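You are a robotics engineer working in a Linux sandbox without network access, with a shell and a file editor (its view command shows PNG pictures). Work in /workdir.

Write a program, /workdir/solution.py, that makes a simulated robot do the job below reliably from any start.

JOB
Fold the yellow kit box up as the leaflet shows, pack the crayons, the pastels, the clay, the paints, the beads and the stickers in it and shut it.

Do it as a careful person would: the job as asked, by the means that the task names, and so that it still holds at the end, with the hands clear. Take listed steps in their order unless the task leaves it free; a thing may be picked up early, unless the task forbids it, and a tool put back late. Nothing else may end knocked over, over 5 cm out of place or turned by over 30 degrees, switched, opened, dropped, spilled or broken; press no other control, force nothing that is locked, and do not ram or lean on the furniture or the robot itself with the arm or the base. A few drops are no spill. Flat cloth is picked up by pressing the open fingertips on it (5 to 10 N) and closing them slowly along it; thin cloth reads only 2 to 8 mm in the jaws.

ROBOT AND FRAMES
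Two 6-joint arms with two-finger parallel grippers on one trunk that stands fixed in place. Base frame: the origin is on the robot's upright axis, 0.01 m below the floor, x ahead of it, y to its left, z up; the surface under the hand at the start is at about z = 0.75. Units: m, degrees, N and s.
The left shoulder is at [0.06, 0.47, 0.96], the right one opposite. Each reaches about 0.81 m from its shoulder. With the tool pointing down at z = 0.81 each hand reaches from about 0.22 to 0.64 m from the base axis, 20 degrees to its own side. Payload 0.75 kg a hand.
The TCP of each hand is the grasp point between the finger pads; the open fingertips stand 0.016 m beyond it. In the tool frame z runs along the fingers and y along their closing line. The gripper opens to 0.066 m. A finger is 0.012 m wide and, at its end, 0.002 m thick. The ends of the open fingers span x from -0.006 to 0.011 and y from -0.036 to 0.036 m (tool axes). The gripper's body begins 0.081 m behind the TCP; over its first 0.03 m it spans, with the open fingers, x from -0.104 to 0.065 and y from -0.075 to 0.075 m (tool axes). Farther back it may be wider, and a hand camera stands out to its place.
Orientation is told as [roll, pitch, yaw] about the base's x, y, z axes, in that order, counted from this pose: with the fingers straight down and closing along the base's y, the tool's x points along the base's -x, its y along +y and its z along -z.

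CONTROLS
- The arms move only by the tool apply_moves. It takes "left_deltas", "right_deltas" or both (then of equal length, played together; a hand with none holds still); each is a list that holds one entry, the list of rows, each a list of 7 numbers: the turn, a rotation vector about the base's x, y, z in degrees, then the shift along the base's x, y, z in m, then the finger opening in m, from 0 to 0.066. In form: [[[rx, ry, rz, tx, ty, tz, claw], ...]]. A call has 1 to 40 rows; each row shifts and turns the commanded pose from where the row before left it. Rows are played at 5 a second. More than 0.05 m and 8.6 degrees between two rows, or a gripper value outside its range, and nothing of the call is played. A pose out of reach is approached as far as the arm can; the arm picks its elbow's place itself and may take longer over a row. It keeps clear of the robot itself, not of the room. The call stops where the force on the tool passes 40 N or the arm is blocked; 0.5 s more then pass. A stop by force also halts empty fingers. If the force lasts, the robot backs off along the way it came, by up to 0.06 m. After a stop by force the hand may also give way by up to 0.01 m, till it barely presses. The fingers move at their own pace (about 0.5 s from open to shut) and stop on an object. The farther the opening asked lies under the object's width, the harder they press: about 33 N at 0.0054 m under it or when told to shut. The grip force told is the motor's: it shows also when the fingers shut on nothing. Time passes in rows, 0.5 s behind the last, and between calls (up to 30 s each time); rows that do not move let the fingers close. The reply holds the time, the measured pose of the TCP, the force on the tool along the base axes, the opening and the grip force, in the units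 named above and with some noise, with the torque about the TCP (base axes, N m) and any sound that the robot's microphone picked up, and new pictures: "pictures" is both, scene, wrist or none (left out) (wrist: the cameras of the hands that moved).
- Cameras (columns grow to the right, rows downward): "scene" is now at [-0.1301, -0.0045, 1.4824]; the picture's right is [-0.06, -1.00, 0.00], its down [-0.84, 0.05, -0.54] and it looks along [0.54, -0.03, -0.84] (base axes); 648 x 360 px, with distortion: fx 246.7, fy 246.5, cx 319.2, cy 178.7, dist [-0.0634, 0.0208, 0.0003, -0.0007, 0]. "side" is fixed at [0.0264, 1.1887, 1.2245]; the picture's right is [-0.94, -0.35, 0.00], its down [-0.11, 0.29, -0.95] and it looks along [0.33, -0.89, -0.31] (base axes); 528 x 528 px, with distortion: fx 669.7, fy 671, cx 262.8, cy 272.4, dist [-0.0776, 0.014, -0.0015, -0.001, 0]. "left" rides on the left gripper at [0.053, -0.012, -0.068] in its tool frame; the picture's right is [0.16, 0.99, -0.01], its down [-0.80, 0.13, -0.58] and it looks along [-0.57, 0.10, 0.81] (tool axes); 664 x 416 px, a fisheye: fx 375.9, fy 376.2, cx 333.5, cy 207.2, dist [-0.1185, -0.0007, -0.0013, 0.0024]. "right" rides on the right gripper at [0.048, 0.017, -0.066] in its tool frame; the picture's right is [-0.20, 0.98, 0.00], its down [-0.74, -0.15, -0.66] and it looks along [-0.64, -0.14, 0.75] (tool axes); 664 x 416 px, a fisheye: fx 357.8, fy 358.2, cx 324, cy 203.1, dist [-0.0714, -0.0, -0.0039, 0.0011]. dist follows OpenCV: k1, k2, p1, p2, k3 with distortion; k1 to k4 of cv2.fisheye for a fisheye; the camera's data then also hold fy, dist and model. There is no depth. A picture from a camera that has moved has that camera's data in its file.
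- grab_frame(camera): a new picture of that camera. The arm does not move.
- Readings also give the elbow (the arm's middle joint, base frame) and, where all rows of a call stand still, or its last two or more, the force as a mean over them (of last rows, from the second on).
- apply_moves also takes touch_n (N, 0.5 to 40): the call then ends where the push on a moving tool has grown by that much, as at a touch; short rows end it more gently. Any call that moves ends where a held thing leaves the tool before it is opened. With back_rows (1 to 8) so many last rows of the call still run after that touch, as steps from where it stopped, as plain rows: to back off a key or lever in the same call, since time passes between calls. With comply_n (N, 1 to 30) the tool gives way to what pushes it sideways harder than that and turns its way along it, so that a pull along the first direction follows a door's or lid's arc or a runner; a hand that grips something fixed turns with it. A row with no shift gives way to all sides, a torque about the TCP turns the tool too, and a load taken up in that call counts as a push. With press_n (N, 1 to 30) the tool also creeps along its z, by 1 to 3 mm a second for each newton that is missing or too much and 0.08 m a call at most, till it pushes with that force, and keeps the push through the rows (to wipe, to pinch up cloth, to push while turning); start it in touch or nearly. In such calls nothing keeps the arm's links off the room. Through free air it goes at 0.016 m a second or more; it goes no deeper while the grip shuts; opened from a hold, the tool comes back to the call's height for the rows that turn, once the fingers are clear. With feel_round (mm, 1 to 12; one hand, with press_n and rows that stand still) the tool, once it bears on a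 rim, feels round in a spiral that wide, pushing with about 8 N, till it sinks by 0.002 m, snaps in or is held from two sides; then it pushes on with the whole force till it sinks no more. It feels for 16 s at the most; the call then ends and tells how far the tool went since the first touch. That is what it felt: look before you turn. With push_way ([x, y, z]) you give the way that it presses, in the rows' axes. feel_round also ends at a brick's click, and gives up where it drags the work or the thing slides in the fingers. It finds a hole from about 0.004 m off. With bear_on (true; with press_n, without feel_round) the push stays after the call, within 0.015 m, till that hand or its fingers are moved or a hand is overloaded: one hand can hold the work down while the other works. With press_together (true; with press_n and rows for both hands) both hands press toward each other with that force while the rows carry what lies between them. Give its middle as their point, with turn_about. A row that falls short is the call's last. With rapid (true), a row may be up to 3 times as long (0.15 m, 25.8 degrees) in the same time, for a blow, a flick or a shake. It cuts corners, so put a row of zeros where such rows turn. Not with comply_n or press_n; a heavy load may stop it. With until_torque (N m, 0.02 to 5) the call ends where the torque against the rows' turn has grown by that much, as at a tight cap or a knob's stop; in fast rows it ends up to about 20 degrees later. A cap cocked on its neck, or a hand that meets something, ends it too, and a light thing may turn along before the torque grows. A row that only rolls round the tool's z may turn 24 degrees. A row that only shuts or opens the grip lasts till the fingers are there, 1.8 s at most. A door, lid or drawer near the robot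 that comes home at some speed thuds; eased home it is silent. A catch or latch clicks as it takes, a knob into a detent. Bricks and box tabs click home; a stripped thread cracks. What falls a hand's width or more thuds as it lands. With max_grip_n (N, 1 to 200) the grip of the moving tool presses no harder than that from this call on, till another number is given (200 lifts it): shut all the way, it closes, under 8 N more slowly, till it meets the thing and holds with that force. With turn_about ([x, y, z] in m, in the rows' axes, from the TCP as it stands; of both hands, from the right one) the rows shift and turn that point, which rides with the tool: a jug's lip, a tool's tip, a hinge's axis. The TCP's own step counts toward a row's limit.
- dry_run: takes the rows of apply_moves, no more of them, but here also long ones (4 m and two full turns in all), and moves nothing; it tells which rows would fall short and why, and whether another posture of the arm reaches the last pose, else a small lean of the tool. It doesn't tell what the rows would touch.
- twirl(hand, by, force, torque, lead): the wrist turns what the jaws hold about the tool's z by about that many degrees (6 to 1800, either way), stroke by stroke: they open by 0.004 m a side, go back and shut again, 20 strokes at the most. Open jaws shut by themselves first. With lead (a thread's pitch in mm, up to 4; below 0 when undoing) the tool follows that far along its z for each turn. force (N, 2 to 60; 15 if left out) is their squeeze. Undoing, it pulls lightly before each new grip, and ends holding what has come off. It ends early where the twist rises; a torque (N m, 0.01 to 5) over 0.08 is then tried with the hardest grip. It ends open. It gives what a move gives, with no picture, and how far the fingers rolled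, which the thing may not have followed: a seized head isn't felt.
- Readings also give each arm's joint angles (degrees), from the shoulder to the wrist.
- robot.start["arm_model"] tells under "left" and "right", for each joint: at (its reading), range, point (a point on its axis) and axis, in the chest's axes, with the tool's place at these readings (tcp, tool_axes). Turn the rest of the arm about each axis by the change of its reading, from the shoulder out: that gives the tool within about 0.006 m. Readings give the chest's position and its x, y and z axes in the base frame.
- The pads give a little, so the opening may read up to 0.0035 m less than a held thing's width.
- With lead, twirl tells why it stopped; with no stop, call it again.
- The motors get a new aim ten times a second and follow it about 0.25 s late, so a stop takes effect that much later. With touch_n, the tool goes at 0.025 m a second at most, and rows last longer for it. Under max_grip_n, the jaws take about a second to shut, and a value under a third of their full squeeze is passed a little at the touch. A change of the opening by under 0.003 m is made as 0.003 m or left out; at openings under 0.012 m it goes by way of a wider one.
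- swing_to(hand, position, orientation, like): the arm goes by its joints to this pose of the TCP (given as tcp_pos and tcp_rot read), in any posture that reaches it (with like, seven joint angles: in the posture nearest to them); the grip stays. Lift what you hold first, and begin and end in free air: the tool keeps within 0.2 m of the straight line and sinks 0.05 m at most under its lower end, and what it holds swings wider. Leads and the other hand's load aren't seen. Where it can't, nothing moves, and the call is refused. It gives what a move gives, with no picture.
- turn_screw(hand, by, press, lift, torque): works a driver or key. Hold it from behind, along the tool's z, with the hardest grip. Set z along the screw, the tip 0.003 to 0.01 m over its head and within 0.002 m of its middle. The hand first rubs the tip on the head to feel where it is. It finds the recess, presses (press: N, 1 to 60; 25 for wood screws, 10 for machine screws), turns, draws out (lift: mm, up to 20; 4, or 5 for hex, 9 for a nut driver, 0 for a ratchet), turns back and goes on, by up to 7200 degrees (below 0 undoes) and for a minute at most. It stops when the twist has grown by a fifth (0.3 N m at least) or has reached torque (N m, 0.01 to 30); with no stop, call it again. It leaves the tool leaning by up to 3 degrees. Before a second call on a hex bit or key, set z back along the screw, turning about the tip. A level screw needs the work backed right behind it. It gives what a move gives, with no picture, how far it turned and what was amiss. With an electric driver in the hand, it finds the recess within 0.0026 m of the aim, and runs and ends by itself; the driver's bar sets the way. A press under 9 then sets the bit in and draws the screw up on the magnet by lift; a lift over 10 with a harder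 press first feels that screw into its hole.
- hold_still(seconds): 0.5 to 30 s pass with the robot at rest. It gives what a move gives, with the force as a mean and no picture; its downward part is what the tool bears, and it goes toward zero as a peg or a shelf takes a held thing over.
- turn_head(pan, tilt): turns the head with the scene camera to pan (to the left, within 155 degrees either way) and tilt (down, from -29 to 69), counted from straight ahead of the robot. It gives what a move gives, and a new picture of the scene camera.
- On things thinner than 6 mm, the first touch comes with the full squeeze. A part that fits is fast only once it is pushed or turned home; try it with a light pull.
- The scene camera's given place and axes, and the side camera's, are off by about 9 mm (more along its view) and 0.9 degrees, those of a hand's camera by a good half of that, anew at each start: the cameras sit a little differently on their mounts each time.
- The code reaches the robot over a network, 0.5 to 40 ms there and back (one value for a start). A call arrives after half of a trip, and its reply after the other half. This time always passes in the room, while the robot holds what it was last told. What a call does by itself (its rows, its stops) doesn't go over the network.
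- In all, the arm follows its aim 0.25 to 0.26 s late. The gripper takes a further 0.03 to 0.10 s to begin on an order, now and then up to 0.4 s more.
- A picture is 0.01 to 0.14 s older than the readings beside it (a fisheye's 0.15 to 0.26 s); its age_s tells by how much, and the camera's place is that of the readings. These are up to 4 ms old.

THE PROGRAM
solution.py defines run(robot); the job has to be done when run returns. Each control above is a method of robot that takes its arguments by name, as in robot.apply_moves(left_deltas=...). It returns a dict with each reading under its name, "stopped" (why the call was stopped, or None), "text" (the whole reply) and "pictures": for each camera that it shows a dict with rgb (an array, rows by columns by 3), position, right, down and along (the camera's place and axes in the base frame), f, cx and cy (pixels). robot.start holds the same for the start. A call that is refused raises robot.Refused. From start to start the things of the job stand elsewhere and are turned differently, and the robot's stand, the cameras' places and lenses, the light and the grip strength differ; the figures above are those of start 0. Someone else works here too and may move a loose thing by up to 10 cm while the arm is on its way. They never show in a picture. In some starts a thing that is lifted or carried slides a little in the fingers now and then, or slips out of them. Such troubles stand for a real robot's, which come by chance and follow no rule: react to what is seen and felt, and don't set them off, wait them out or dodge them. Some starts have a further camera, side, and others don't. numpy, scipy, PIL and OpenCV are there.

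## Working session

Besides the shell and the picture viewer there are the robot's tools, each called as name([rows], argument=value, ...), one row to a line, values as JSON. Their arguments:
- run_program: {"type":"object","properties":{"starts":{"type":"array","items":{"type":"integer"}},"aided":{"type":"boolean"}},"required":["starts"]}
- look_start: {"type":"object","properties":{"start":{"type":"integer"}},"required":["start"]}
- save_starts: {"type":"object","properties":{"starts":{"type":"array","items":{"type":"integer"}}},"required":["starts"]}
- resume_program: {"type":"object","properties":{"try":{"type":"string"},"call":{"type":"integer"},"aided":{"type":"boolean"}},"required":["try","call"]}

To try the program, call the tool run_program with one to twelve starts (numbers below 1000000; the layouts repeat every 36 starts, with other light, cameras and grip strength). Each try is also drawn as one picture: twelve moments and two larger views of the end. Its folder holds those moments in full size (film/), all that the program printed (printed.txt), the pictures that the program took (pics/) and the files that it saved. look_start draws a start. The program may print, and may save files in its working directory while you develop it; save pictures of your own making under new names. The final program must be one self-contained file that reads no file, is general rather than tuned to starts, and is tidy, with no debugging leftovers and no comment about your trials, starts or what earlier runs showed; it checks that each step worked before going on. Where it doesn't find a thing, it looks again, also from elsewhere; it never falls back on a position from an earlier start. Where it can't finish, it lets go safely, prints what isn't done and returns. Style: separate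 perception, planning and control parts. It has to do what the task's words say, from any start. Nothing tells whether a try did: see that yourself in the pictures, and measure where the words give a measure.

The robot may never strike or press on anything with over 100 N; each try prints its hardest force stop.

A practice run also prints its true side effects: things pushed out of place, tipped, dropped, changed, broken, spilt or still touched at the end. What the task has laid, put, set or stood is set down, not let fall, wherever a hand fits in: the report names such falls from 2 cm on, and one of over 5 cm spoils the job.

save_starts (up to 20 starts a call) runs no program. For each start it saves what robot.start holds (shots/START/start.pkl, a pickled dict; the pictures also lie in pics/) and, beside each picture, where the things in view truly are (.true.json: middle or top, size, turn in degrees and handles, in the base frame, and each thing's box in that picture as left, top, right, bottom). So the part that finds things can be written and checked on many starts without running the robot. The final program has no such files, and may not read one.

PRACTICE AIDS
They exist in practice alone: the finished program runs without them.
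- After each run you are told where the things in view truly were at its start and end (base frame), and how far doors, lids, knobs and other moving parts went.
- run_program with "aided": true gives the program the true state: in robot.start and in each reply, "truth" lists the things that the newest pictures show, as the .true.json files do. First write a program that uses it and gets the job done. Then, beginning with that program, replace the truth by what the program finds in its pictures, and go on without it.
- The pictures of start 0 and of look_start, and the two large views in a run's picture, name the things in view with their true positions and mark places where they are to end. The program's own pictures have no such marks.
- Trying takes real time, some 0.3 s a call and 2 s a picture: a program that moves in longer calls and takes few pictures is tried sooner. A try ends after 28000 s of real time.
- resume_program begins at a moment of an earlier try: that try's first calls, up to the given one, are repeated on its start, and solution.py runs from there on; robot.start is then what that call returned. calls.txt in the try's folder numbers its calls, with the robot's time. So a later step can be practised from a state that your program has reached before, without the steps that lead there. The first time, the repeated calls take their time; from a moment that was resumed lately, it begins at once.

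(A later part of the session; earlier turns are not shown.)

View /tmp/a.png

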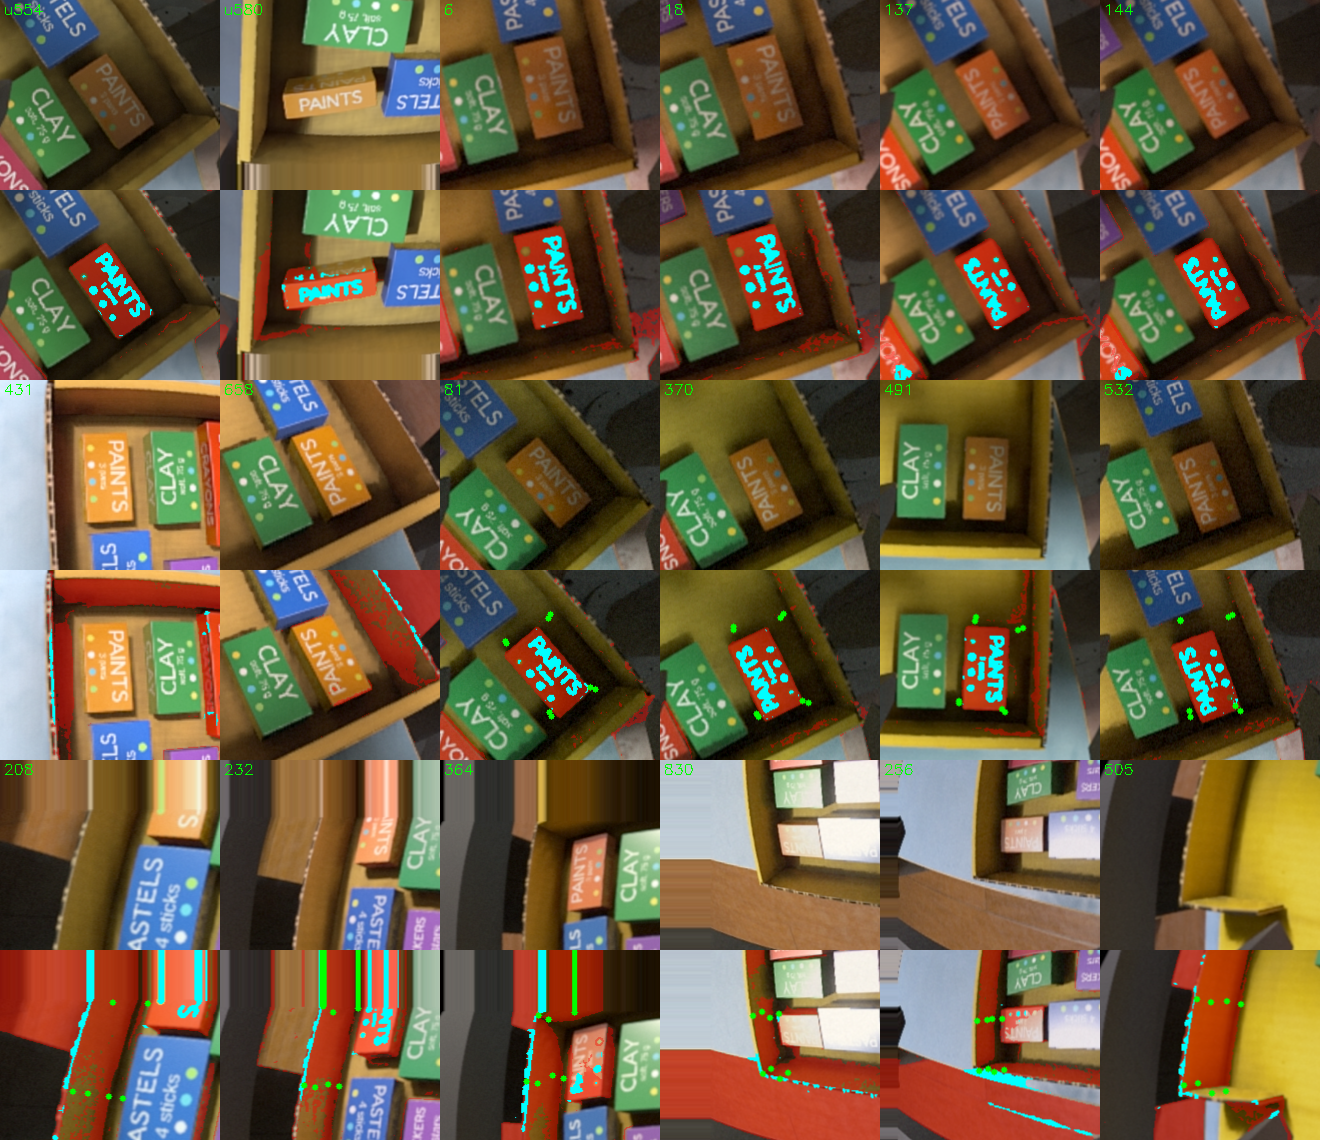

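```bash
cd /workdir && ls && wc -l src/*.py && diff -r src src_bak_080 | head -120
```

```text
a_.py
build.py
cal0.pkl
cal1.pkl
calls.py
casts.pkl
col.pkl
col.py
col2.py
col3.py
d1.py
d2.py
dbg.py
dev.py
ed.py
f2.py
fing.py
fitkin.py
fitkin2.py
fitservo.py
fl.py
flat.py
fmap.py
force.py
fs.py
geo0.py
hz.py
kin.pkl
last.sh
lay.py
lib.py
mock.py
mockall.sh
mont.py
off0.pkl
off1.pkl
ph.py
pics
pk.py
pk2.py
pk3.py
pk4.py
pk5.py
pl.py
plot.py
pv.pkl
pv.py
pv2.py
pv3.py
q.sh
rake_behind.txt
runs
s.sh
shots
sm.py
solution.py
src
src_bak_039
src_bak_055
src_bak_057
src_bak_062
src_bak_067
src_bak_069
src_bak_072
src_bak_077
src_bak_079
src_bak_080
src_pre
st.py
start0
stops.py
study.py
sv.py
t1.py
t10.py
t11.py
t12.py
t13.py
t14.py
t15.py
t16.py
t17.py
t2.py
t3.py
t4.py
t5.py
t6.py
t7.py
t8.py
t9.py
tk.py
top.py
un.pkl
un.py
v
wl.py
wrapl.py
wz.py
   111 src/10_geometry.py
   109 src/20_arm.py
    81 src/30_box.py
   215 src/40_vision.py
   215 src/45_estimate.py
   101 src/46_locate.py
   143 src/47_things.py
   208 src/50_plan.py
   468 src/55_strokes.py
   285 src/57_steps.py
   207 src/60_control.py
   136 src/65_watch.py
   389 src/70_job.py
    38 src/base0.py
   112 src/devwrap.py
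    30 src/e1.py
    25 src/e10.py
    19 src/e11.py
    10 src/e12.py
    22 src/e13.py
    15 src/e14.py
     3 src/e15.py
    12 src/e16.py
    11 src/e17.py
     7 src/e18.py
    15 src/e19.py
    41 src/e2.py
    12 src/e20.py
    18 src/e3.py
    22 src/e4.py
    21 src/e5.py
    14 src/e6.py
    12 src/e7.py
    17 src/e8.py
    27 src/e9.py
    27 src/kin0.py
  3198 total
diff -r src/40_vision.py src_bak_080/40_vision.py
74,81d73
<     def lettering(self):
<         """Mask of fine, pale marks on orange; they tell the paints from card that lies in the shade."""
<         red, green, blue = cv2.split(self.rgb)
<         paler, brighter = (cv2.morphologyEx(image, cv2.MORPH_TOPHAT, np.ones((11, 11)))
<                            for image in (blue / (red + 15), np.log(green + 15)))
<         return np.float32((paler > 0.1) & (brighter > 0.06) & (cv2.blur(self.mask("paints"), (21, 21)) > 0.4))
< 
<     @cached_property
diff -r src/47_things.py src_bak_080/47_things.py
29,32d28
<     printed = 1
<     if on_card and name == "paints":
<         lettering = sample(cv2.blur(view.lettering, (5, 5)), plan_pixels(view, eye, ground + size[2]))
<         printed = np.minimum(cv2.blur(lettering, (7, 7)) / 0.12, 1)
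37c33
<         scores = contrast * printed * np.minimum(average(bare, ring) / 0.55, 1)
---
>         scores = contrast * np.minimum(average(bare, ring) / 0.55, 1)
98c94
<     eye, box = world.eye(view), box_silhouette(view, world)
---
>     eye, box, value = world.eye(view), box_silhouette(view, world), view.rgb.max(2)
104c100
<     card = view.mask("card", *{"paints"} - {name}) > 0
---
>     shaded_card = box.any() and (view.mask("paints") > 0) & (value < 0.7 * np.median(value[box]))
106c102
<             or find_pack(view, eye, name, world.table + CARD, allowed & box & ~card, on_card=True)
---
>             or find_pack(view, eye, name, world.table + CARD, allowed & box & ~shaded_card, on_card=True)
```

```bash
cd /workdir && cat src/70_job.py
```

```text
# ======================================================================================
# The job
# ======================================================================================
SETTING_TIME = 6  # seconds for which a crease is held so that it keeps its share of the bend
OVERSHOOT = 11 * MM  # a pushing finger that gets this far beyond its aim has lost the card
PACK_GRIP = 12  # newtons
FRICTION_READING = 6  # newtons that the joints' friction adds to the reading of a hand that presses down


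class Job:
    def __init__(self, arms):
        self.arms, self.world, self.watcher = arms, arms.world, Watcher(arms)

    def slide_box(self, *groups):
        """Slides the box if that eases a step of each group; tells whether it has."""
        choices = [pairings(self.world, steps) for steps in groups]
        costs = [best_team(self.world, pairs).cost for pairs in choices]
        return self.slide(max(costs) > EASY and better_placement(self.world, choices, sum(costs) - 0.5))

    def slide(self, drag):
        if drag:
            self.attempt(self.drag, drag)
            self.watcher.survey()
        return bool(drag)

    def attempt(self, action, *plans):
        """Tells whether an action ran to its end; if not, the hands back off."""
        try:
            action(*plans)
        except Failure:
            R.say('FAILED', str(__import__('sys').exc_info()[1])[:80])
            self.arms.back_off()
            return False
        return True

    def play(self, phase, *plans, **options):
        paths = {plan.hand: plan.stroke[phase] for plan in plans if phase in plan.stroke}
        if paths:
            self.arms.move(paths, **options)

    def bear_down(self, phase, plan, factors, slack):
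        """Plays a phase with ever more downward force till the hand is down; tells whether it came close to that."""
        for factor in factors:
            path = [point._replace(load=point.load * [1, 1, factor, 1, 1, 1]) for point in plan.stroke[phase]]
            self.arms.move({plan.hand: path}, rest=1)
            R.say('pressed %.1f' % (self.arms.miss(plan.hand)[2] / MM))
            if self.arms.miss(plan.hand)[2] < slack:
                break
        return self.arms.miss(plan.hand)[2] < slack + 5 * MM

    def begin(self, *plans):
        self.arms.swing({**PARKING, **self.arms.first_stations(*plans)})
        self.play("approach", *plans, rest=1)
        R.say('hop! %.1f' % (max(self.arms.miss(plan.hand)[2] for plan in plans) / MM))
        if any(self.arms.miss(plan.hand)[2] > 10 * MM for plan in plans):
            raise Failure("a hand has come down on something")
        self.arms.settle(plans[0].hand)

    def drag(self, plan):
        self.begin(plan)
        self.play("grip", plan, max_grip_n=25, rest=4)
        self.play("drag", plan, rest=1)
        self.world.move_box(plan.make.keywords["motion"])
        self.play("release", plan, max_grip_n=200)
        self.play("leave", plan)

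    def hold_down(self, worker, holder):
        """The holding hand presses the box down, more gently after an overload, and leans against the coming push."""
        arms, hold = self.arms, holder.stroke["hold"][0]
        pushes = [point.load * [1, 1, 0, 0, 0, 0] for phase in worker.stroke.values() for point in phase]
        pressing = hold.load * (0.6 if holder.hand in arms.overloaded else 1)
        bracing, arms.overloaded = pressing - 0.5 * max(pushes, key=np.linalg.norm), []
        arms.land({plan.hand: plan.stroke["land"][0] for plan in (worker, holder) if "land" in plan.stroke})
        self.play("grip", holder, rest=3)
        arms.move({holder.hand: [hold._replace(load=pressing), hold._replace(load=bracing)]})
        lacking = FRICTION_READING - pressing[2] - arms.servos[holder.hand].force[2]
        R.say('hop? %.1f' % lacking)
        if lacking > 4 and "land" in holder.stroke:
            arms.move({holder.hand: [hold._replace(load=bracing - np.r_[min(lacking, 8) * Z, 0, 0, 0])]})

    def wedge(self, worker, inward):
        """Slides the outer finger up to a flap's edge; it hops higher if it sticks to the table."""
        arms, hand = self.arms, worker.hand
        arms.land({hand: worker.stroke["land"][0]})
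        table = arms.lower_finger(hand)[2]
        for height in MM * np.array([0, 1.5, 3.5, 6]):
            arms.move({hand: [shifted(point, height * Z) for point in worker.stroke["hop"]]})
            R.say('hop %.1f z %.1f' % (arms.miss(hand) @ inward / MM, arms.miss(hand)[2] / MM))
            if arms.miss(hand) @ inward > -3 * MM or arms.lower_finger(hand)[2] > table + 0.6 * MM:
                break
        self.play("wedge", worker)
        R.say('wedge %.1f z %.1f' % (arms.miss(hand) @ inward / MM, arms.miss(hand)[2] / MM))

    def pry(self, worker):
        """Works the outer finger under a flat flap's edge."""
        arms, hand, jog = self.arms, worker.hand, worker.stroke["jog"][0]
        inward, table = unit(jog.load[:3] * [1, 1, 0]), arms.lower_finger(hand)[2]
        wanted = jog.tip[2, 3] - worker.stroke["land"][0].tip[2, 3]
        for _ in range(3):
            self.wedge(worker, inward)
            if arms.miss(hand) @ inward < OVERSHOOT:
                break
            arms.offsets[hand] = arms.offsets[hand] - 3 * MM * inward
            self.play("retreat", worker)
        else:
            raise Failure("the finger slides over the card")
        for _ in range(4):
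            arms.move({hand: [jog]}, rest=1)
            rise = arms.lower_finger(hand)[2] - table
            if rise > 0.65 * wanted:
                break
            jog = shifted(jog, (wanted - rise) * Z)
        R.say('rise %.1f in %.1f' % (rise / MM, arms.miss(hand) @ inward / MM))
        if arms.miss(hand) @ inward < OVERSHOOT:
            arms.offsets[hand] = arms.offsets[hand] + np.clip(arms.miss(hand) @ inward, -5 * MM, 5 * MM) * inward
        self.play("back", worker)
        self.wedge(worker, inward)
        if "loosen" in worker.stroke:
            self.play("loosen", worker)
            self.play("retreat", worker)
            self.wedge(worker, inward)

    def fold(self, worker, holder):
        self.begin(worker, holder)
        self.hold_down(worker, holder)
        if "wedge" in worker.stroke:
            self.pry(worker)
        self.play("lift", worker)
        if "nip" in worker.stroke:
            self.play("nip", worker)
            self.arms.wait(SETTING_TIME)
        self.play("grip", worker, rest=3)
        self.play("fold", worker)
        if worker.make.func is ear_folding:
            self.arms.settle(worker.hand)
        self.arms.wait(SETTING_TIME)
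        self.play("unload", worker)
        self.play("leave", worker)
        self.play("leave", holder)

    def lock_front(self, worker, holder):
        self.begin(worker, holder)
        self.hold_down(worker, holder)
        self.play("stand", worker, max_grip_n=30)
        self.play("roll", worker)
        if not self.bear_down("bend", worker, (1, 1.6, 2.2), 5 * MM):
            raise Failure("the inner wall does not roll over")
        clicks = 0 if self.has_worked(LOCK_FRONT) else self.arms.clicks
        for _ in range(5):
            for phase, rest in (("close", 2), ("squeeze", 7), ("rock", 3)):
                self.play(phase, worker, max_grip_n=30, rest=rest)
            if self.arms.servos[worker.hand].width < 0.013:
                for phase, grip in (("regrip", 10), ("drag", 10), ("home", 20)):
                    self.play(phase, worker, max_grip_n=grip, rest=6)
            self.play("reopen", worker, max_grip_n=200)
            if self.arms.clicks > clicks:
                break
        else:
            raise Failure("the tabs do not click home")
        self.play("leave", worker)
        self.play("leave", holder)

    def shut_lid(self, swing, holder):
        """The right hand swings the lid over and hands it to the left one, which tucks the flap in."""
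        self.begin(swing, holder)
        self.hold_down(swing, holder)
        self.play("fold", swing, rest=2)
        self.play("straddle", swing, rest=3)
        self.play("leave", holder)
        self.play("lower", swing)
        self.watcher.survey(LID_HELD, self.world.angles, busy=swing.hand)
        if lid_turn(self.world) < 115:
            raise Failure("the lid has slipped from the fingers")
        self.watcher.survey(LID_HELD, busy=swing.hand)
        self.hand_over(swing)

    def shut_again(self, nudge, stopper):
        """The right hand pushes a lid that has sprung back over the box; the left one keeps the box from sliding."""
        self.begin(nudge, stopper)
        self.play("meet", stopper)
        self.play("fold", nudge, stopper)
        self.arms.wait(SETTING_TIME)
        self.play("unload", stopper)
        self.play("leave", stopper)
        self.watcher.survey({"back wall": 86, "lid": 64, "lid flap": 62}, busy=nudge.hand)
        self.hand_over(nudge)

    def meet(self, plan):
        self.arms.swing(self.arms.first_stations(plan))
        self.play("approach", plan)
        self.play("meet", plan)

    def hand_over(self, giver):
        """The left hand takes the lid over from the right one, which then backs the box."""
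        _, _, tuck, backer = best_team(self.world, pairings(self.world, [TUCK_FLAP]))
        if not tuck:
            raise Failure("the flap is out of reach")
        self.meet(tuck)
        self.play("leave", giver)
        self.meet(backer)
        self.tuck_flap(tuck, backer)

    def tuck_flap(self, tuck, backer):
        """Lowers the lid with its flap held back, and farther back if it lands on the front wall."""
        arms, backward = self.arms, self.world.box[:3, 1]
        for _ in range(3):
            self.play("hold", tuck, backer)
            if arms.miss(tuck.hand)[2] < 6 * MM and arms.miss(tuck.hand) @ backward > -12 * MM:
                break
            arms.offsets[tuck.hand] = arms.offsets[tuck.hand] + 6 * MM * backward
        else:
            raise Failure("the flap does not go in")
        arms.offsets[tuck.hand] = 0 * Z
        self.play("unload", tuck, backer, rest=1)
        self.world.expect({"lid flap": 87 * DEG})
        self.play("open", tuck)
        self.press_home(tuck)
        self.play("leave", backer)

    def press_lid(self, plan, idle):
        self.begin(plan, idle)
        self.press_home(plan)

    def press_home(self, plan):
        if not self.bear_down("press", plan, (1, 3, 6), 0):
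            raise Failure("the lid does not go down")
        self.arms.wait(SETTING_TIME)
        self.play("leave", plan)

    def perform(self, *groups):
        """Does the easiest step of the first group and looks at the result; returns the step if it has worked."""
        for _ in range(4):
            slid = self.slide_box(*groups)
            _, step, worker, holder = best_team(self.world, pairings(self.world, groups[0]))
            if not slid and (step or not self.slide(plan_return(self.world))):
                break
        if not step:
            raise Failure("there is no room for the hands")
        action = {front_locking: self.lock_front, lid_swinging: self.shut_lid, lid_nudging: self.shut_again,
                  lid_pressing: self.press_lid}.get(step.make, self.fold)
        before = self.world.angles
        finished = self.attempt(action, worker, holder)
        self.watcher.survey(step.outcome, before)
        worked = finished and self.has_worked(step)
        self.world.failed_plans = [] if worked else self.world.failed_plans + [worker]
        return step if worked else None

    def work_off(self, steps):
        """Does steps till the pictures show that each has worked."""
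        for _ in range(len(steps) + 6):
            done = self.perform(steps)
            steps = [step for step in steps if step is not done]
            if not steps:
                return
        if not all(map(self.has_worked, steps)):
            raise Failure(f"the {next(iter(steps[0].outcome))} does not stay folded")

    def has_worked(self, step):
        return all(self.world.angles[name] >= least * DEG
                   for name, least in zip(step.outcome, np.atleast_1d(step.least)))

    def is_holding(self, plan):
        return abs(self.arms.servos[plan.hand].width - plan.make.keywords["pack"].size[1]) < 0.009

    def carry(self, start, end):
        self.play("lift", start, carrying=True)
        self.arms.swing({end.hand: self.arms.station(end.hand, end.stroke["lift"][-1])}, carrying=True)
        self.play("lower", end, rest=1, carrying=True)
        self.arms.settle(end.hand)

    def set_down(self, plan):
        self.play("sink", plan, rest=1, carrying=True)
        self.arms.land({plan.hand: plan.stroke["set"][0]})
        self.play("release", plan, max_grip_n=200, rest=3)
        self.play("leave", plan)

    def transfer(self, take, put):
        self.begin(take)
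        self.play("reach", take)
        self.arms.land({take.hand: take.stroke["touch"][0]})
        R.say('hop@ %.1f' % (self.arms.offsets[take.hand][2] / MM))
        if self.arms.offsets[take.hand][2] > 12.5 * MM:
            self.arms.move({take.hand: take.stroke["approach"][:1]})
            raise Failure("a finger has come down on a pack")
        self.play("grip", take, max_grip_n=PACK_GRIP, rest=7)
        if not self.is_holding(take):
            raise Failure("the fingers have missed the pack")
        try:
            if not is_short(take, put):
                self.carry(take, put)
            self.set_down(put)
        except Slip:
            raise
        except Failure:
            if self.arms.servos[put.hand].target.width == 0 and self.is_holding(take):
                self.carry(put, take)
                self.set_down(take)
            raise

    def rake(self, plan):
        self.begin(plan)
        self.arms.land({plan.hand: plan.stroke["set"][0]})
        self.play("rake", plan)
        self.play("leave", plan)

    def plan_packing(self, name):
        """The way to bring a pack into the box. Where there is none, the box or the pack is to be moved first."""
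        world = self.world
        team = plan_transfer(world, name, slots(world, name))
        if team is not NO_TEAM or self.slide_box([packing_step(world, name)]):
            return team
        rake = plan_rake(world, name)
        if rake:
            self.attempt(self.rake, rake)
            return NO_TEAM
        team = plan_transfer(world, name, nearer_spots(world, name))
        if team is NO_TEAM:
            self.slide(plan_room(world, corners(world.things[name])))
        return team

    def pack(self, name, pack, neatly):
        """Lays a pack, last seen as `pack`, in its place; tells whether it had to.

        One that has fallen into the box is laid down anew.
        """
        world, watcher, laid = self.world, self.watcher, True
        for tries in range(9):
            if pack and laid and is_packed(world, name, pack, neatly and tries < 4):
                watcher.packed.add(name)
                world.things.pop(name, None)
                return tries > 0
            watcher.packed.discard(name)
            take = None
            if pack:
                world.things[name] = pack
                _, _, take, put = self.plan_packing(name)
            else:
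                world.things.pop(name, None)
                self.slide(plan_return(world) or plan_room(world, transform(world.box, HIDING_PLACES)))
            laid = not take or self.attempt(self.transfer, take, put)
            pack = watcher.recheck(name, put.make.keywords["pack"]) if take and laid else watcher.search(name)
        raise Failure(f"the {name} cannot be brought into the box")

    def fold_box(self, groups=FOLDING):
        for steps in groups:
            self.work_off(steps)
            if steps[0] is LOCK_FRONT:
                self.world.locked = list(LOCK_FRONT.outcome)
                self.watcher.survey(LOCK_FRONT.outcome)

    def pack_box(self):
        """Lays the packs in one after the other, then checks them all once more."""
        world = self.world
        self.slide_box(*([packing_step(world, name)] for name in PACKS))
        for name in PACKS:
            self.pack(name, self.watcher.search(name), neatly=True)
        for _ in range(3):
            self.watcher.survey()
            moved = [self.pack(name, self.watcher.recheck(name, slots(world, name)[0]), neatly=False) for name in PACKS]
            if not any(moved):
                break

    def shut_box(self):
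        for _ in range(7):
            turn = lid_turn(self.world)
            if turn > LID_UP:
                steps = [PRESS_LID] if turn > 165 else [NUDGE_LID, TUCK_FLAP]
            else:
                steps = [LIFT_LID] * (not self.has_worked(LIFT_LID)) + [SWING_LID, TUCK_FLAP]
            if self.perform(*([step] for step in steps)) and lid_turn(self.world) > 175:
                return
        raise Failure("the lid does not stay shut")


def run(robot):
    arms = Arms(robot, World({hand: Kinematics(hand) for hand in HANDS}))
    job = Job(arms)
    parts = {"finding the box": job.watcher.calibrate, "folding it": job.fold_box,
             "packing it": job.pack_box, "shutting it": job.shut_box}
    try:
        for name, part in list(parts.items()):
            part()
            del parts[name]
    except (Failure, robot.Refused) as failure:
        print(f"Not done: {', '.join(parts)} ({failure}).")
        arms.back_off()
    job.attempt(arms.swing, PARKING)
```

```bash
cd /workdir && cat src/47_things.py src/65_watch.py
```

```text
# ======================================================================================
# Perception: the packs and the leaflet
# ======================================================================================
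LOOKALIKES = {"paints": ["card"], "crayons": ["paints"], "beads": ["crayons"]}
ABOVE_PACKS = 0.025
LEAFLET_SIZE, LEAFLET_LEAN = np.array([0.004, 0.42, 0.3]), 30 * DEG


def rectangle(length, width, yaw):
    """A turned rectangle as a mask of plan cells."""
    x, y, _ = np.moveaxis(CELL * np.mgrid[-20:21, -20:21, :1].transpose(1, 2, 3, 0)[:, :, 0] @ rotation(Z * yaw), -1, 0)
    return ((np.abs(x) < length / 2) & (np.abs(y) < width / 2)).astype(np.float32)


def average(plan, mask):
    return cv2.filter2D(plan, -1, mask / mask.sum(), borderType=cv2.BORDER_CONSTANT)


def find_pack(view, eye, name, ground, allowed, on_card=False, lenience=0.7):
    """A pack that lies at the height `ground` within the allowed pixels, as a solid, or None.

    Colours that look like its own count as much as `lenience` tells.
    """
    size = PACKS[name].size
    pixels = plan_pixels(view, eye, ground + size[2] / 2)
    lookalikes = [colour for colour in LOOKALIKES.get(name, ()) if colour != "card" or not on_card]
    own = sample((view.mask(name) + lenience * view.mask(*lookalikes)) * allowed, pixels)
    bare = sample(view.mask("table"), pixels) + on_card
    printed = 1
    if on_card and name == "paints":
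        lettering = sample(cv2.blur(view.lettering, (5, 5)), plan_pixels(view, eye, ground + size[2]))
        printed = np.minimum(cv2.blur(lettering, (7, 7)) / 0.12, 1)
    best = (-np.inf,)
    for yaw in np.arange(0, 180, 15) * DEG:
        ring = rectangle(*size[:2] + 0.04, yaw) - rectangle(*size[:2] + 0.016, yaw)
        contrast = average(own, rectangle(*size[:2], yaw)) - average(own, ring)
        scores = contrast * printed * np.minimum(average(bare, ring) / 0.55, 1)
        best = max(best, (scores.max(), *PLAN[np.unravel_index(np.argmax(scores), scores.shape)], yaw))
    if best[0] < 0.4:
        return None
    return fit_pack(view, eye, name, ground, allowed, *best[1:], lookalikes)


def fit_pack(view, eye, name, ground, allowed, x, y, yaw, lookalikes=()):
    """Fits a pack's place and size to how far its patch of colour reaches in each direction."""
    def solid(values):
        size = PACKS[name].size * (*values[3:], 1)
        return Solid(level_pose(*values[:2], ground + size[2] / 2, values[2]), size)

    start = np.array([x, y, yaw, 1, 1])
    core = view.silhouette(eye, corners(solid([x, y, yaw, 0.8, 0.8])))
    if not core.any() or view.mask("table")[core].mean() > 0.6:
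        return None
    colour = view.chroma[core]
    rivals = np.min([np.abs(view.chroma - view.tints[other])
                     for other in ("table", "card", "grey") if other not in lookalikes], 0)
    patch = np.abs(view.chroma - np.median(colour.real) - 1j * np.median(colour.imag)) < np.minimum(rivals, 0.35)
    patch &= allowed & view.silhouette(eye, corners(solid(start)._replace(size=PACKS[name].size + (0.03, 0.03, 0))))
    patch &= view.brightness > 0.2 * np.median(view.brightness[core])
    _, parts = cv2.connectedComponents(cv2.morphologyEx(patch.astype(np.uint8), cv2.MORPH_OPEN, np.ones((3, 3))))
    patch = np.isin(parts, parts[core & (parts > 0)])
    if not patch.any():
        return None
    directions = polar(np.arange(0, 360, 5) * DEG)
    reach = (np.argwhere(patch)[:, ::-1] @ directions).max(0) + 0.5

    def misfit(values):
        return np.r_[(view.project(eye, corners(solid(values))) @ directions).max(0) - reach,
                     30 * (values[3:] - 1), 30 * (values[3] - values[4])]

    fits = [least_squares(misfit, start + (0, 0, turn, 0, 0), loss="soft_l1", x_scale=(MM, MM, DEG, 0.02, 0.02))
            for turn in (0, np.pi / 2)]
    best = min(fits, key=lambda fit: fit.cost).x
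    return solid(best) if 0.75 < best[3:].min() and best[3:].max() < 1.2 else None


def box_silhouette(view, world):
    return box_mask(view, world.eye(view), world.edge_points()) > 0


def find_packs(view, world, names):
    """Those of the named packs that the picture shows on the table."""
    eye, found = world.eye(view), {}
    allowed = open_table(view, eye, world, 1, ABOVE_PACKS) & ~box_silhouette(view, world)
    for lenience, name in itertools.product((0, 0.7), names):
        pack = name not in found and find_pack(view, eye, name, world.table, allowed, lenience=lenience)
        if pack:
            found[name] = pack
            allowed &= ~view.silhouette(eye, corners(pack))
    return found


def find_pack_near(view, world, name, near=None):
    """A pack in a close picture, on the box or on the table, and if given not far from where it was.

    What lies just there on the table is taken for it even if glare has bleached it.
    """
    eye, box = world.eye(view), box_silhouette(view, world)
    allowed = open_table(view, eye, world, 1, ABOVE_PACKS) | box
    if near:
        allowed &= view.silhouette(eye, corners(near._replace(size=near.size + (0.24, 0.24, 0))))
    neighbours = [corners(world.things[each]) for each in PACKS if each in world.things and each != name]
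    beside = allowed & ~box & ~view.silhouette(eye, *neighbours)
    card = view.mask("card", *{"paints"} - {name}) > 0
    return (find_pack(view, eye, name, world.table, beside)
            or find_pack(view, eye, name, world.table + CARD, allowed & box & ~card, on_card=True)
            or near and fit_pack(view, eye, name, world.table, beside,
                                 *near.pose[:2, 3], np.arctan2(*near.pose[1::-1, 0])))


def plainness(view, world, name, pack):
    """The share of a pack that shows in its colour; glare or a poor fit lessens it."""
    return view.mask(name)[view.silhouette(world.eye(view), corners(pack))].mean() if pack else 0


def find_table(view, eye, table):
    """The outline of as much of the table's top as the picture shows."""
    plan = sample(view.mask("table"), plan_pixels(view, eye, table)) > 0.5
    plan = cv2.morphologyEx(plan.astype(np.uint8), cv2.MORPH_OPEN, np.ones((7, 7)))
    _, parts, stats, _ = cv2.connectedComponentsWithStats(plan)
    if not parts.any():
        raise Failure("the table is not to be seen")
    large = (parts > 0) & (stats[parts, cv2.CC_STAT_AREA] > 0.25 * stats[1:, cv2.CC_STAT_AREA].max())
    hull = cv2.convexHull(PLAN[large].astype(np.float32))[:, 0]
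    return np.c_[hull, np.full(len(hull), table)]


def find_leaflet(view, eye, table):
    """The leaflet as a leaning slab, from where its white lower edge stands on the table, or None."""
    plan = sample(view.white - view.mask("table"), plan_pixels(view, eye, table))
    half = LEAFLET_SIZE[1] / 2
    along = np.linspace(0.01 - half, half - 0.01, 40)
    white = [(x, y, 0) for x in (0.005, 0.012) for y in along]
    bare = [(-x, y, 0) for x, y, _ in white] + [(x, side * (half + y), 0) for x in (0.005, 0.012)
                                                 for side in (1, -1) for y in np.arange(0.01, 0.07, 0.01)]
    expected = np.repeat([1, -1], [len(white), len(bare)])
    score, x, y, yaw = search_plan(plan, np.array(white + bare), expected, range(-60, 61))
    if score < 0.5:
        return None
    foot = level_pose(x, y, table, yaw) @ pose(axes=rotation(Y * LEAFLET_LEAN))
    return Solid(foot @ pose(LEAFLET_SIZE * Z / 2), LEAFLET_SIZE)


# ======================================================================================
# Control: looking
# ======================================================================================
CALIBRATION_VIEWS = 7
PLATE_POINTS = np.array(list(itertools.product(np.linspace(0, 0.16, 8), np.linspace(-0.35, 0.35, 20), [0.83])))


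class Watcher:
    """Takes the cameras to where they see what is needed and keeps the world up to date."""

    def __init__(self, arms):
        self.arms, self.world, self.robot = arms, arms.world, arms.robot
        self.packed = set()
        self.cameras = {view.camera: View(view.camera, view.lens, view.joints, {view.camera: AJAR})
                        for view in arms.look(*HANDS)}

    def go(self, stations, rest=0):
        try:
            self.arms.swing(stations, rest)
        except Failure:
            self.arms.back_off()
            self.arms.swing(stations, rest)

    def overview(self, pan=0):
        self.go(PARKING)
        return self.arms.views(self.robot.turn_head(pan=pan, tilt=52))[0]

    def note_things(self, view):
        """Updates the things around the box; tells which packs were seen."""
        seen = find_packs(view, self.world, [name for name in PACKS if name not in self.packed])
        self.world.things.update(seen)
        return seen

    def look_from(self, *plans):
        self.go(self.arms.first_stations(*plans), rest=3)
        return self.arms.look(*(plan.hand for plan in plans))

    def survey(self, expected=None, before=None, busy=None):
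        """Finds the box anew, first from the head and then with the hands, of which one may be busy.

        `expected` holds the degrees to which creases have gone; where that is in doubt, `before` holds their
        former angles.
        """
        world, expected = self.world, {name: angle * DEG for name, angle in (expected or {}).items()}
        changes = {name: angle - before[name] for name, angle in expected.items() if before}
        world.expect(expected)
        state, scene = world.state.copy(), self.arms.look("scene")[0] if busy else self.overview()
        locate_box(world, changes, scene)
        self.note_things(scene)
        plans = plan_survey(world, self.cameras, changes, {busy: self.arms.servos[busy].q} if busy else {})
        views = self.look_from(*plans) if plans else []
        world.state = state
        locate_box(world, changes, scene, *views)
        return views

    def inspect(self, name, near):
        """A pack as the hands' cameras show it near a place, or None."""
        world, best, pack = self.world, -1, near
        for plan in itertools.islice(plan_views(world, near.pose[:3, 3]), 3):
            self.go({other(plan.hand): PARKING[other(plan.hand)]})
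            view, = self.look_from(plan)
            found = find_pack_near(view, world, name, near)
            best, pack = max((best, pack), (plainness(view, world, name, found), found), key=lambda entry: entry[0])
            if best > 0.62:
                break
        return pack

    def search(self, name):
        """Finds a pack on the table, looking to both sides if need be, or else on the box."""
        for pan in (0, 30, -30):
            if name in self.note_things(self.overview(pan)):
                return self.inspect(name, self.world.things[name]) or self.note_things(self.overview(pan)).get(name)
            for view in self.survey() if pan == 0 else ():
                pack = find_pack_near(view, self.world, name)
                if pack:
                    return self.inspect(name, pack)
        return None

    def recheck(self, name, laid):
        """Finds a pack that has been laid down. One that shows nowhere is too like the card and lies as laid."""
        return self.inspect(name, laid) or self.search(name) or laid

    def calibration_postures(self, hand):
        """Postures as unlike each other as can be, from all of which the hand sees the flat blank."""
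        targets = {"left": (-0.08, 0.03), "right": (0.05, 0.22)}[hand]
        choices = dict(target=[y * Y for y in targets], distance=(0.22, 0.3), lean=(10, 25, 40),
                       bearing=range(-120, 121, 40), spin=range(-150, 151, 60))
        plans = Options(self.world, hand, viewing, choices, margin=0.04).plans()
        tips = np.array([plan.stroke["approach"][0].tip for plan in plans if plan.cost < 1.8])
        options = self.world.joints_for(hand, tips[(tips @ self.world.mounts[hand])[:, 2, 2] < -0.65])
        chosen = [options[0]]
        while len(chosen) < CALIBRATION_VIEWS:
            chosen.append(options[np.argmax(cdist(options, chosen, "seuclidean", V=options.var(0)).min(1))])
        return sorted(chosen, key=lambda q: q[5])

    def calibrate(self):
        """Finds the flat box and, by it, the errors of the arms and the cameras.

        The grey base plate gives the head camera's colour cast, and the table that of the others.
        """
        world = self.world
        for view in self.arms.views(self.robot.start):
            if view.camera in HANDS:
                given = inverse(world.kinematics[view.camera].read_tcp(self.robot.start)) @ view.given_pose
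                world.mounts[view.camera] = fit_mount(view, given)
        world.casts["scene"] = typical_colour([self.overview()], PLATE_POINTS)
        for pan in (0, 25, -25):
            scene = self.overview(pan)
            score, x, y, yaw = search_blank(scene, scene.given_pose)
            if score > 0.5:
                break
        else:
            raise Failure("the flat box is not to be seen")
        world.state[world.slots["box"]] = 0, 0, yaw, x, y, TABLE_GUESS
        self.note_room(scene)
        table = transform(world.box, (EDGE_POINTS + 0.05 * EDGE_OUTWARDS)[BLANK_RIM])
        table, views = table[sample(scene.mask("table"), scene.project(scene.given_pose, table)) > 0.9], [scene]
        for hand in HANDS:
            taken = []
            for q in self.calibration_postures(hand):
                self.go({**PARKING, hand: (q, OPEN)}, rest=3)
                taken += self.arms.look(hand)
            world.casts[hand] = typical_colour(taken, table) / typical_colour([scene], table)
            views += [view.balanced(world.casts[hand]) for view in taken]
        guesses = [align_to_blank(view, inverse(world.box) @ world.eye(view)) for view in views]
        world.refine(views, match_outline, (4, 4, 4, 8, 5, 3, 3), guesses)
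        self.note_room(scene)

    def note_room(self, view):
        world, eye = self.world, self.world.eye(view)
        world.table_outline, leaflet = find_table(view, eye, world.table), find_leaflet(view, eye, world.table)
        if leaflet:
            world.things["leaflet"] = leaflet
        self.note_things(view)
```

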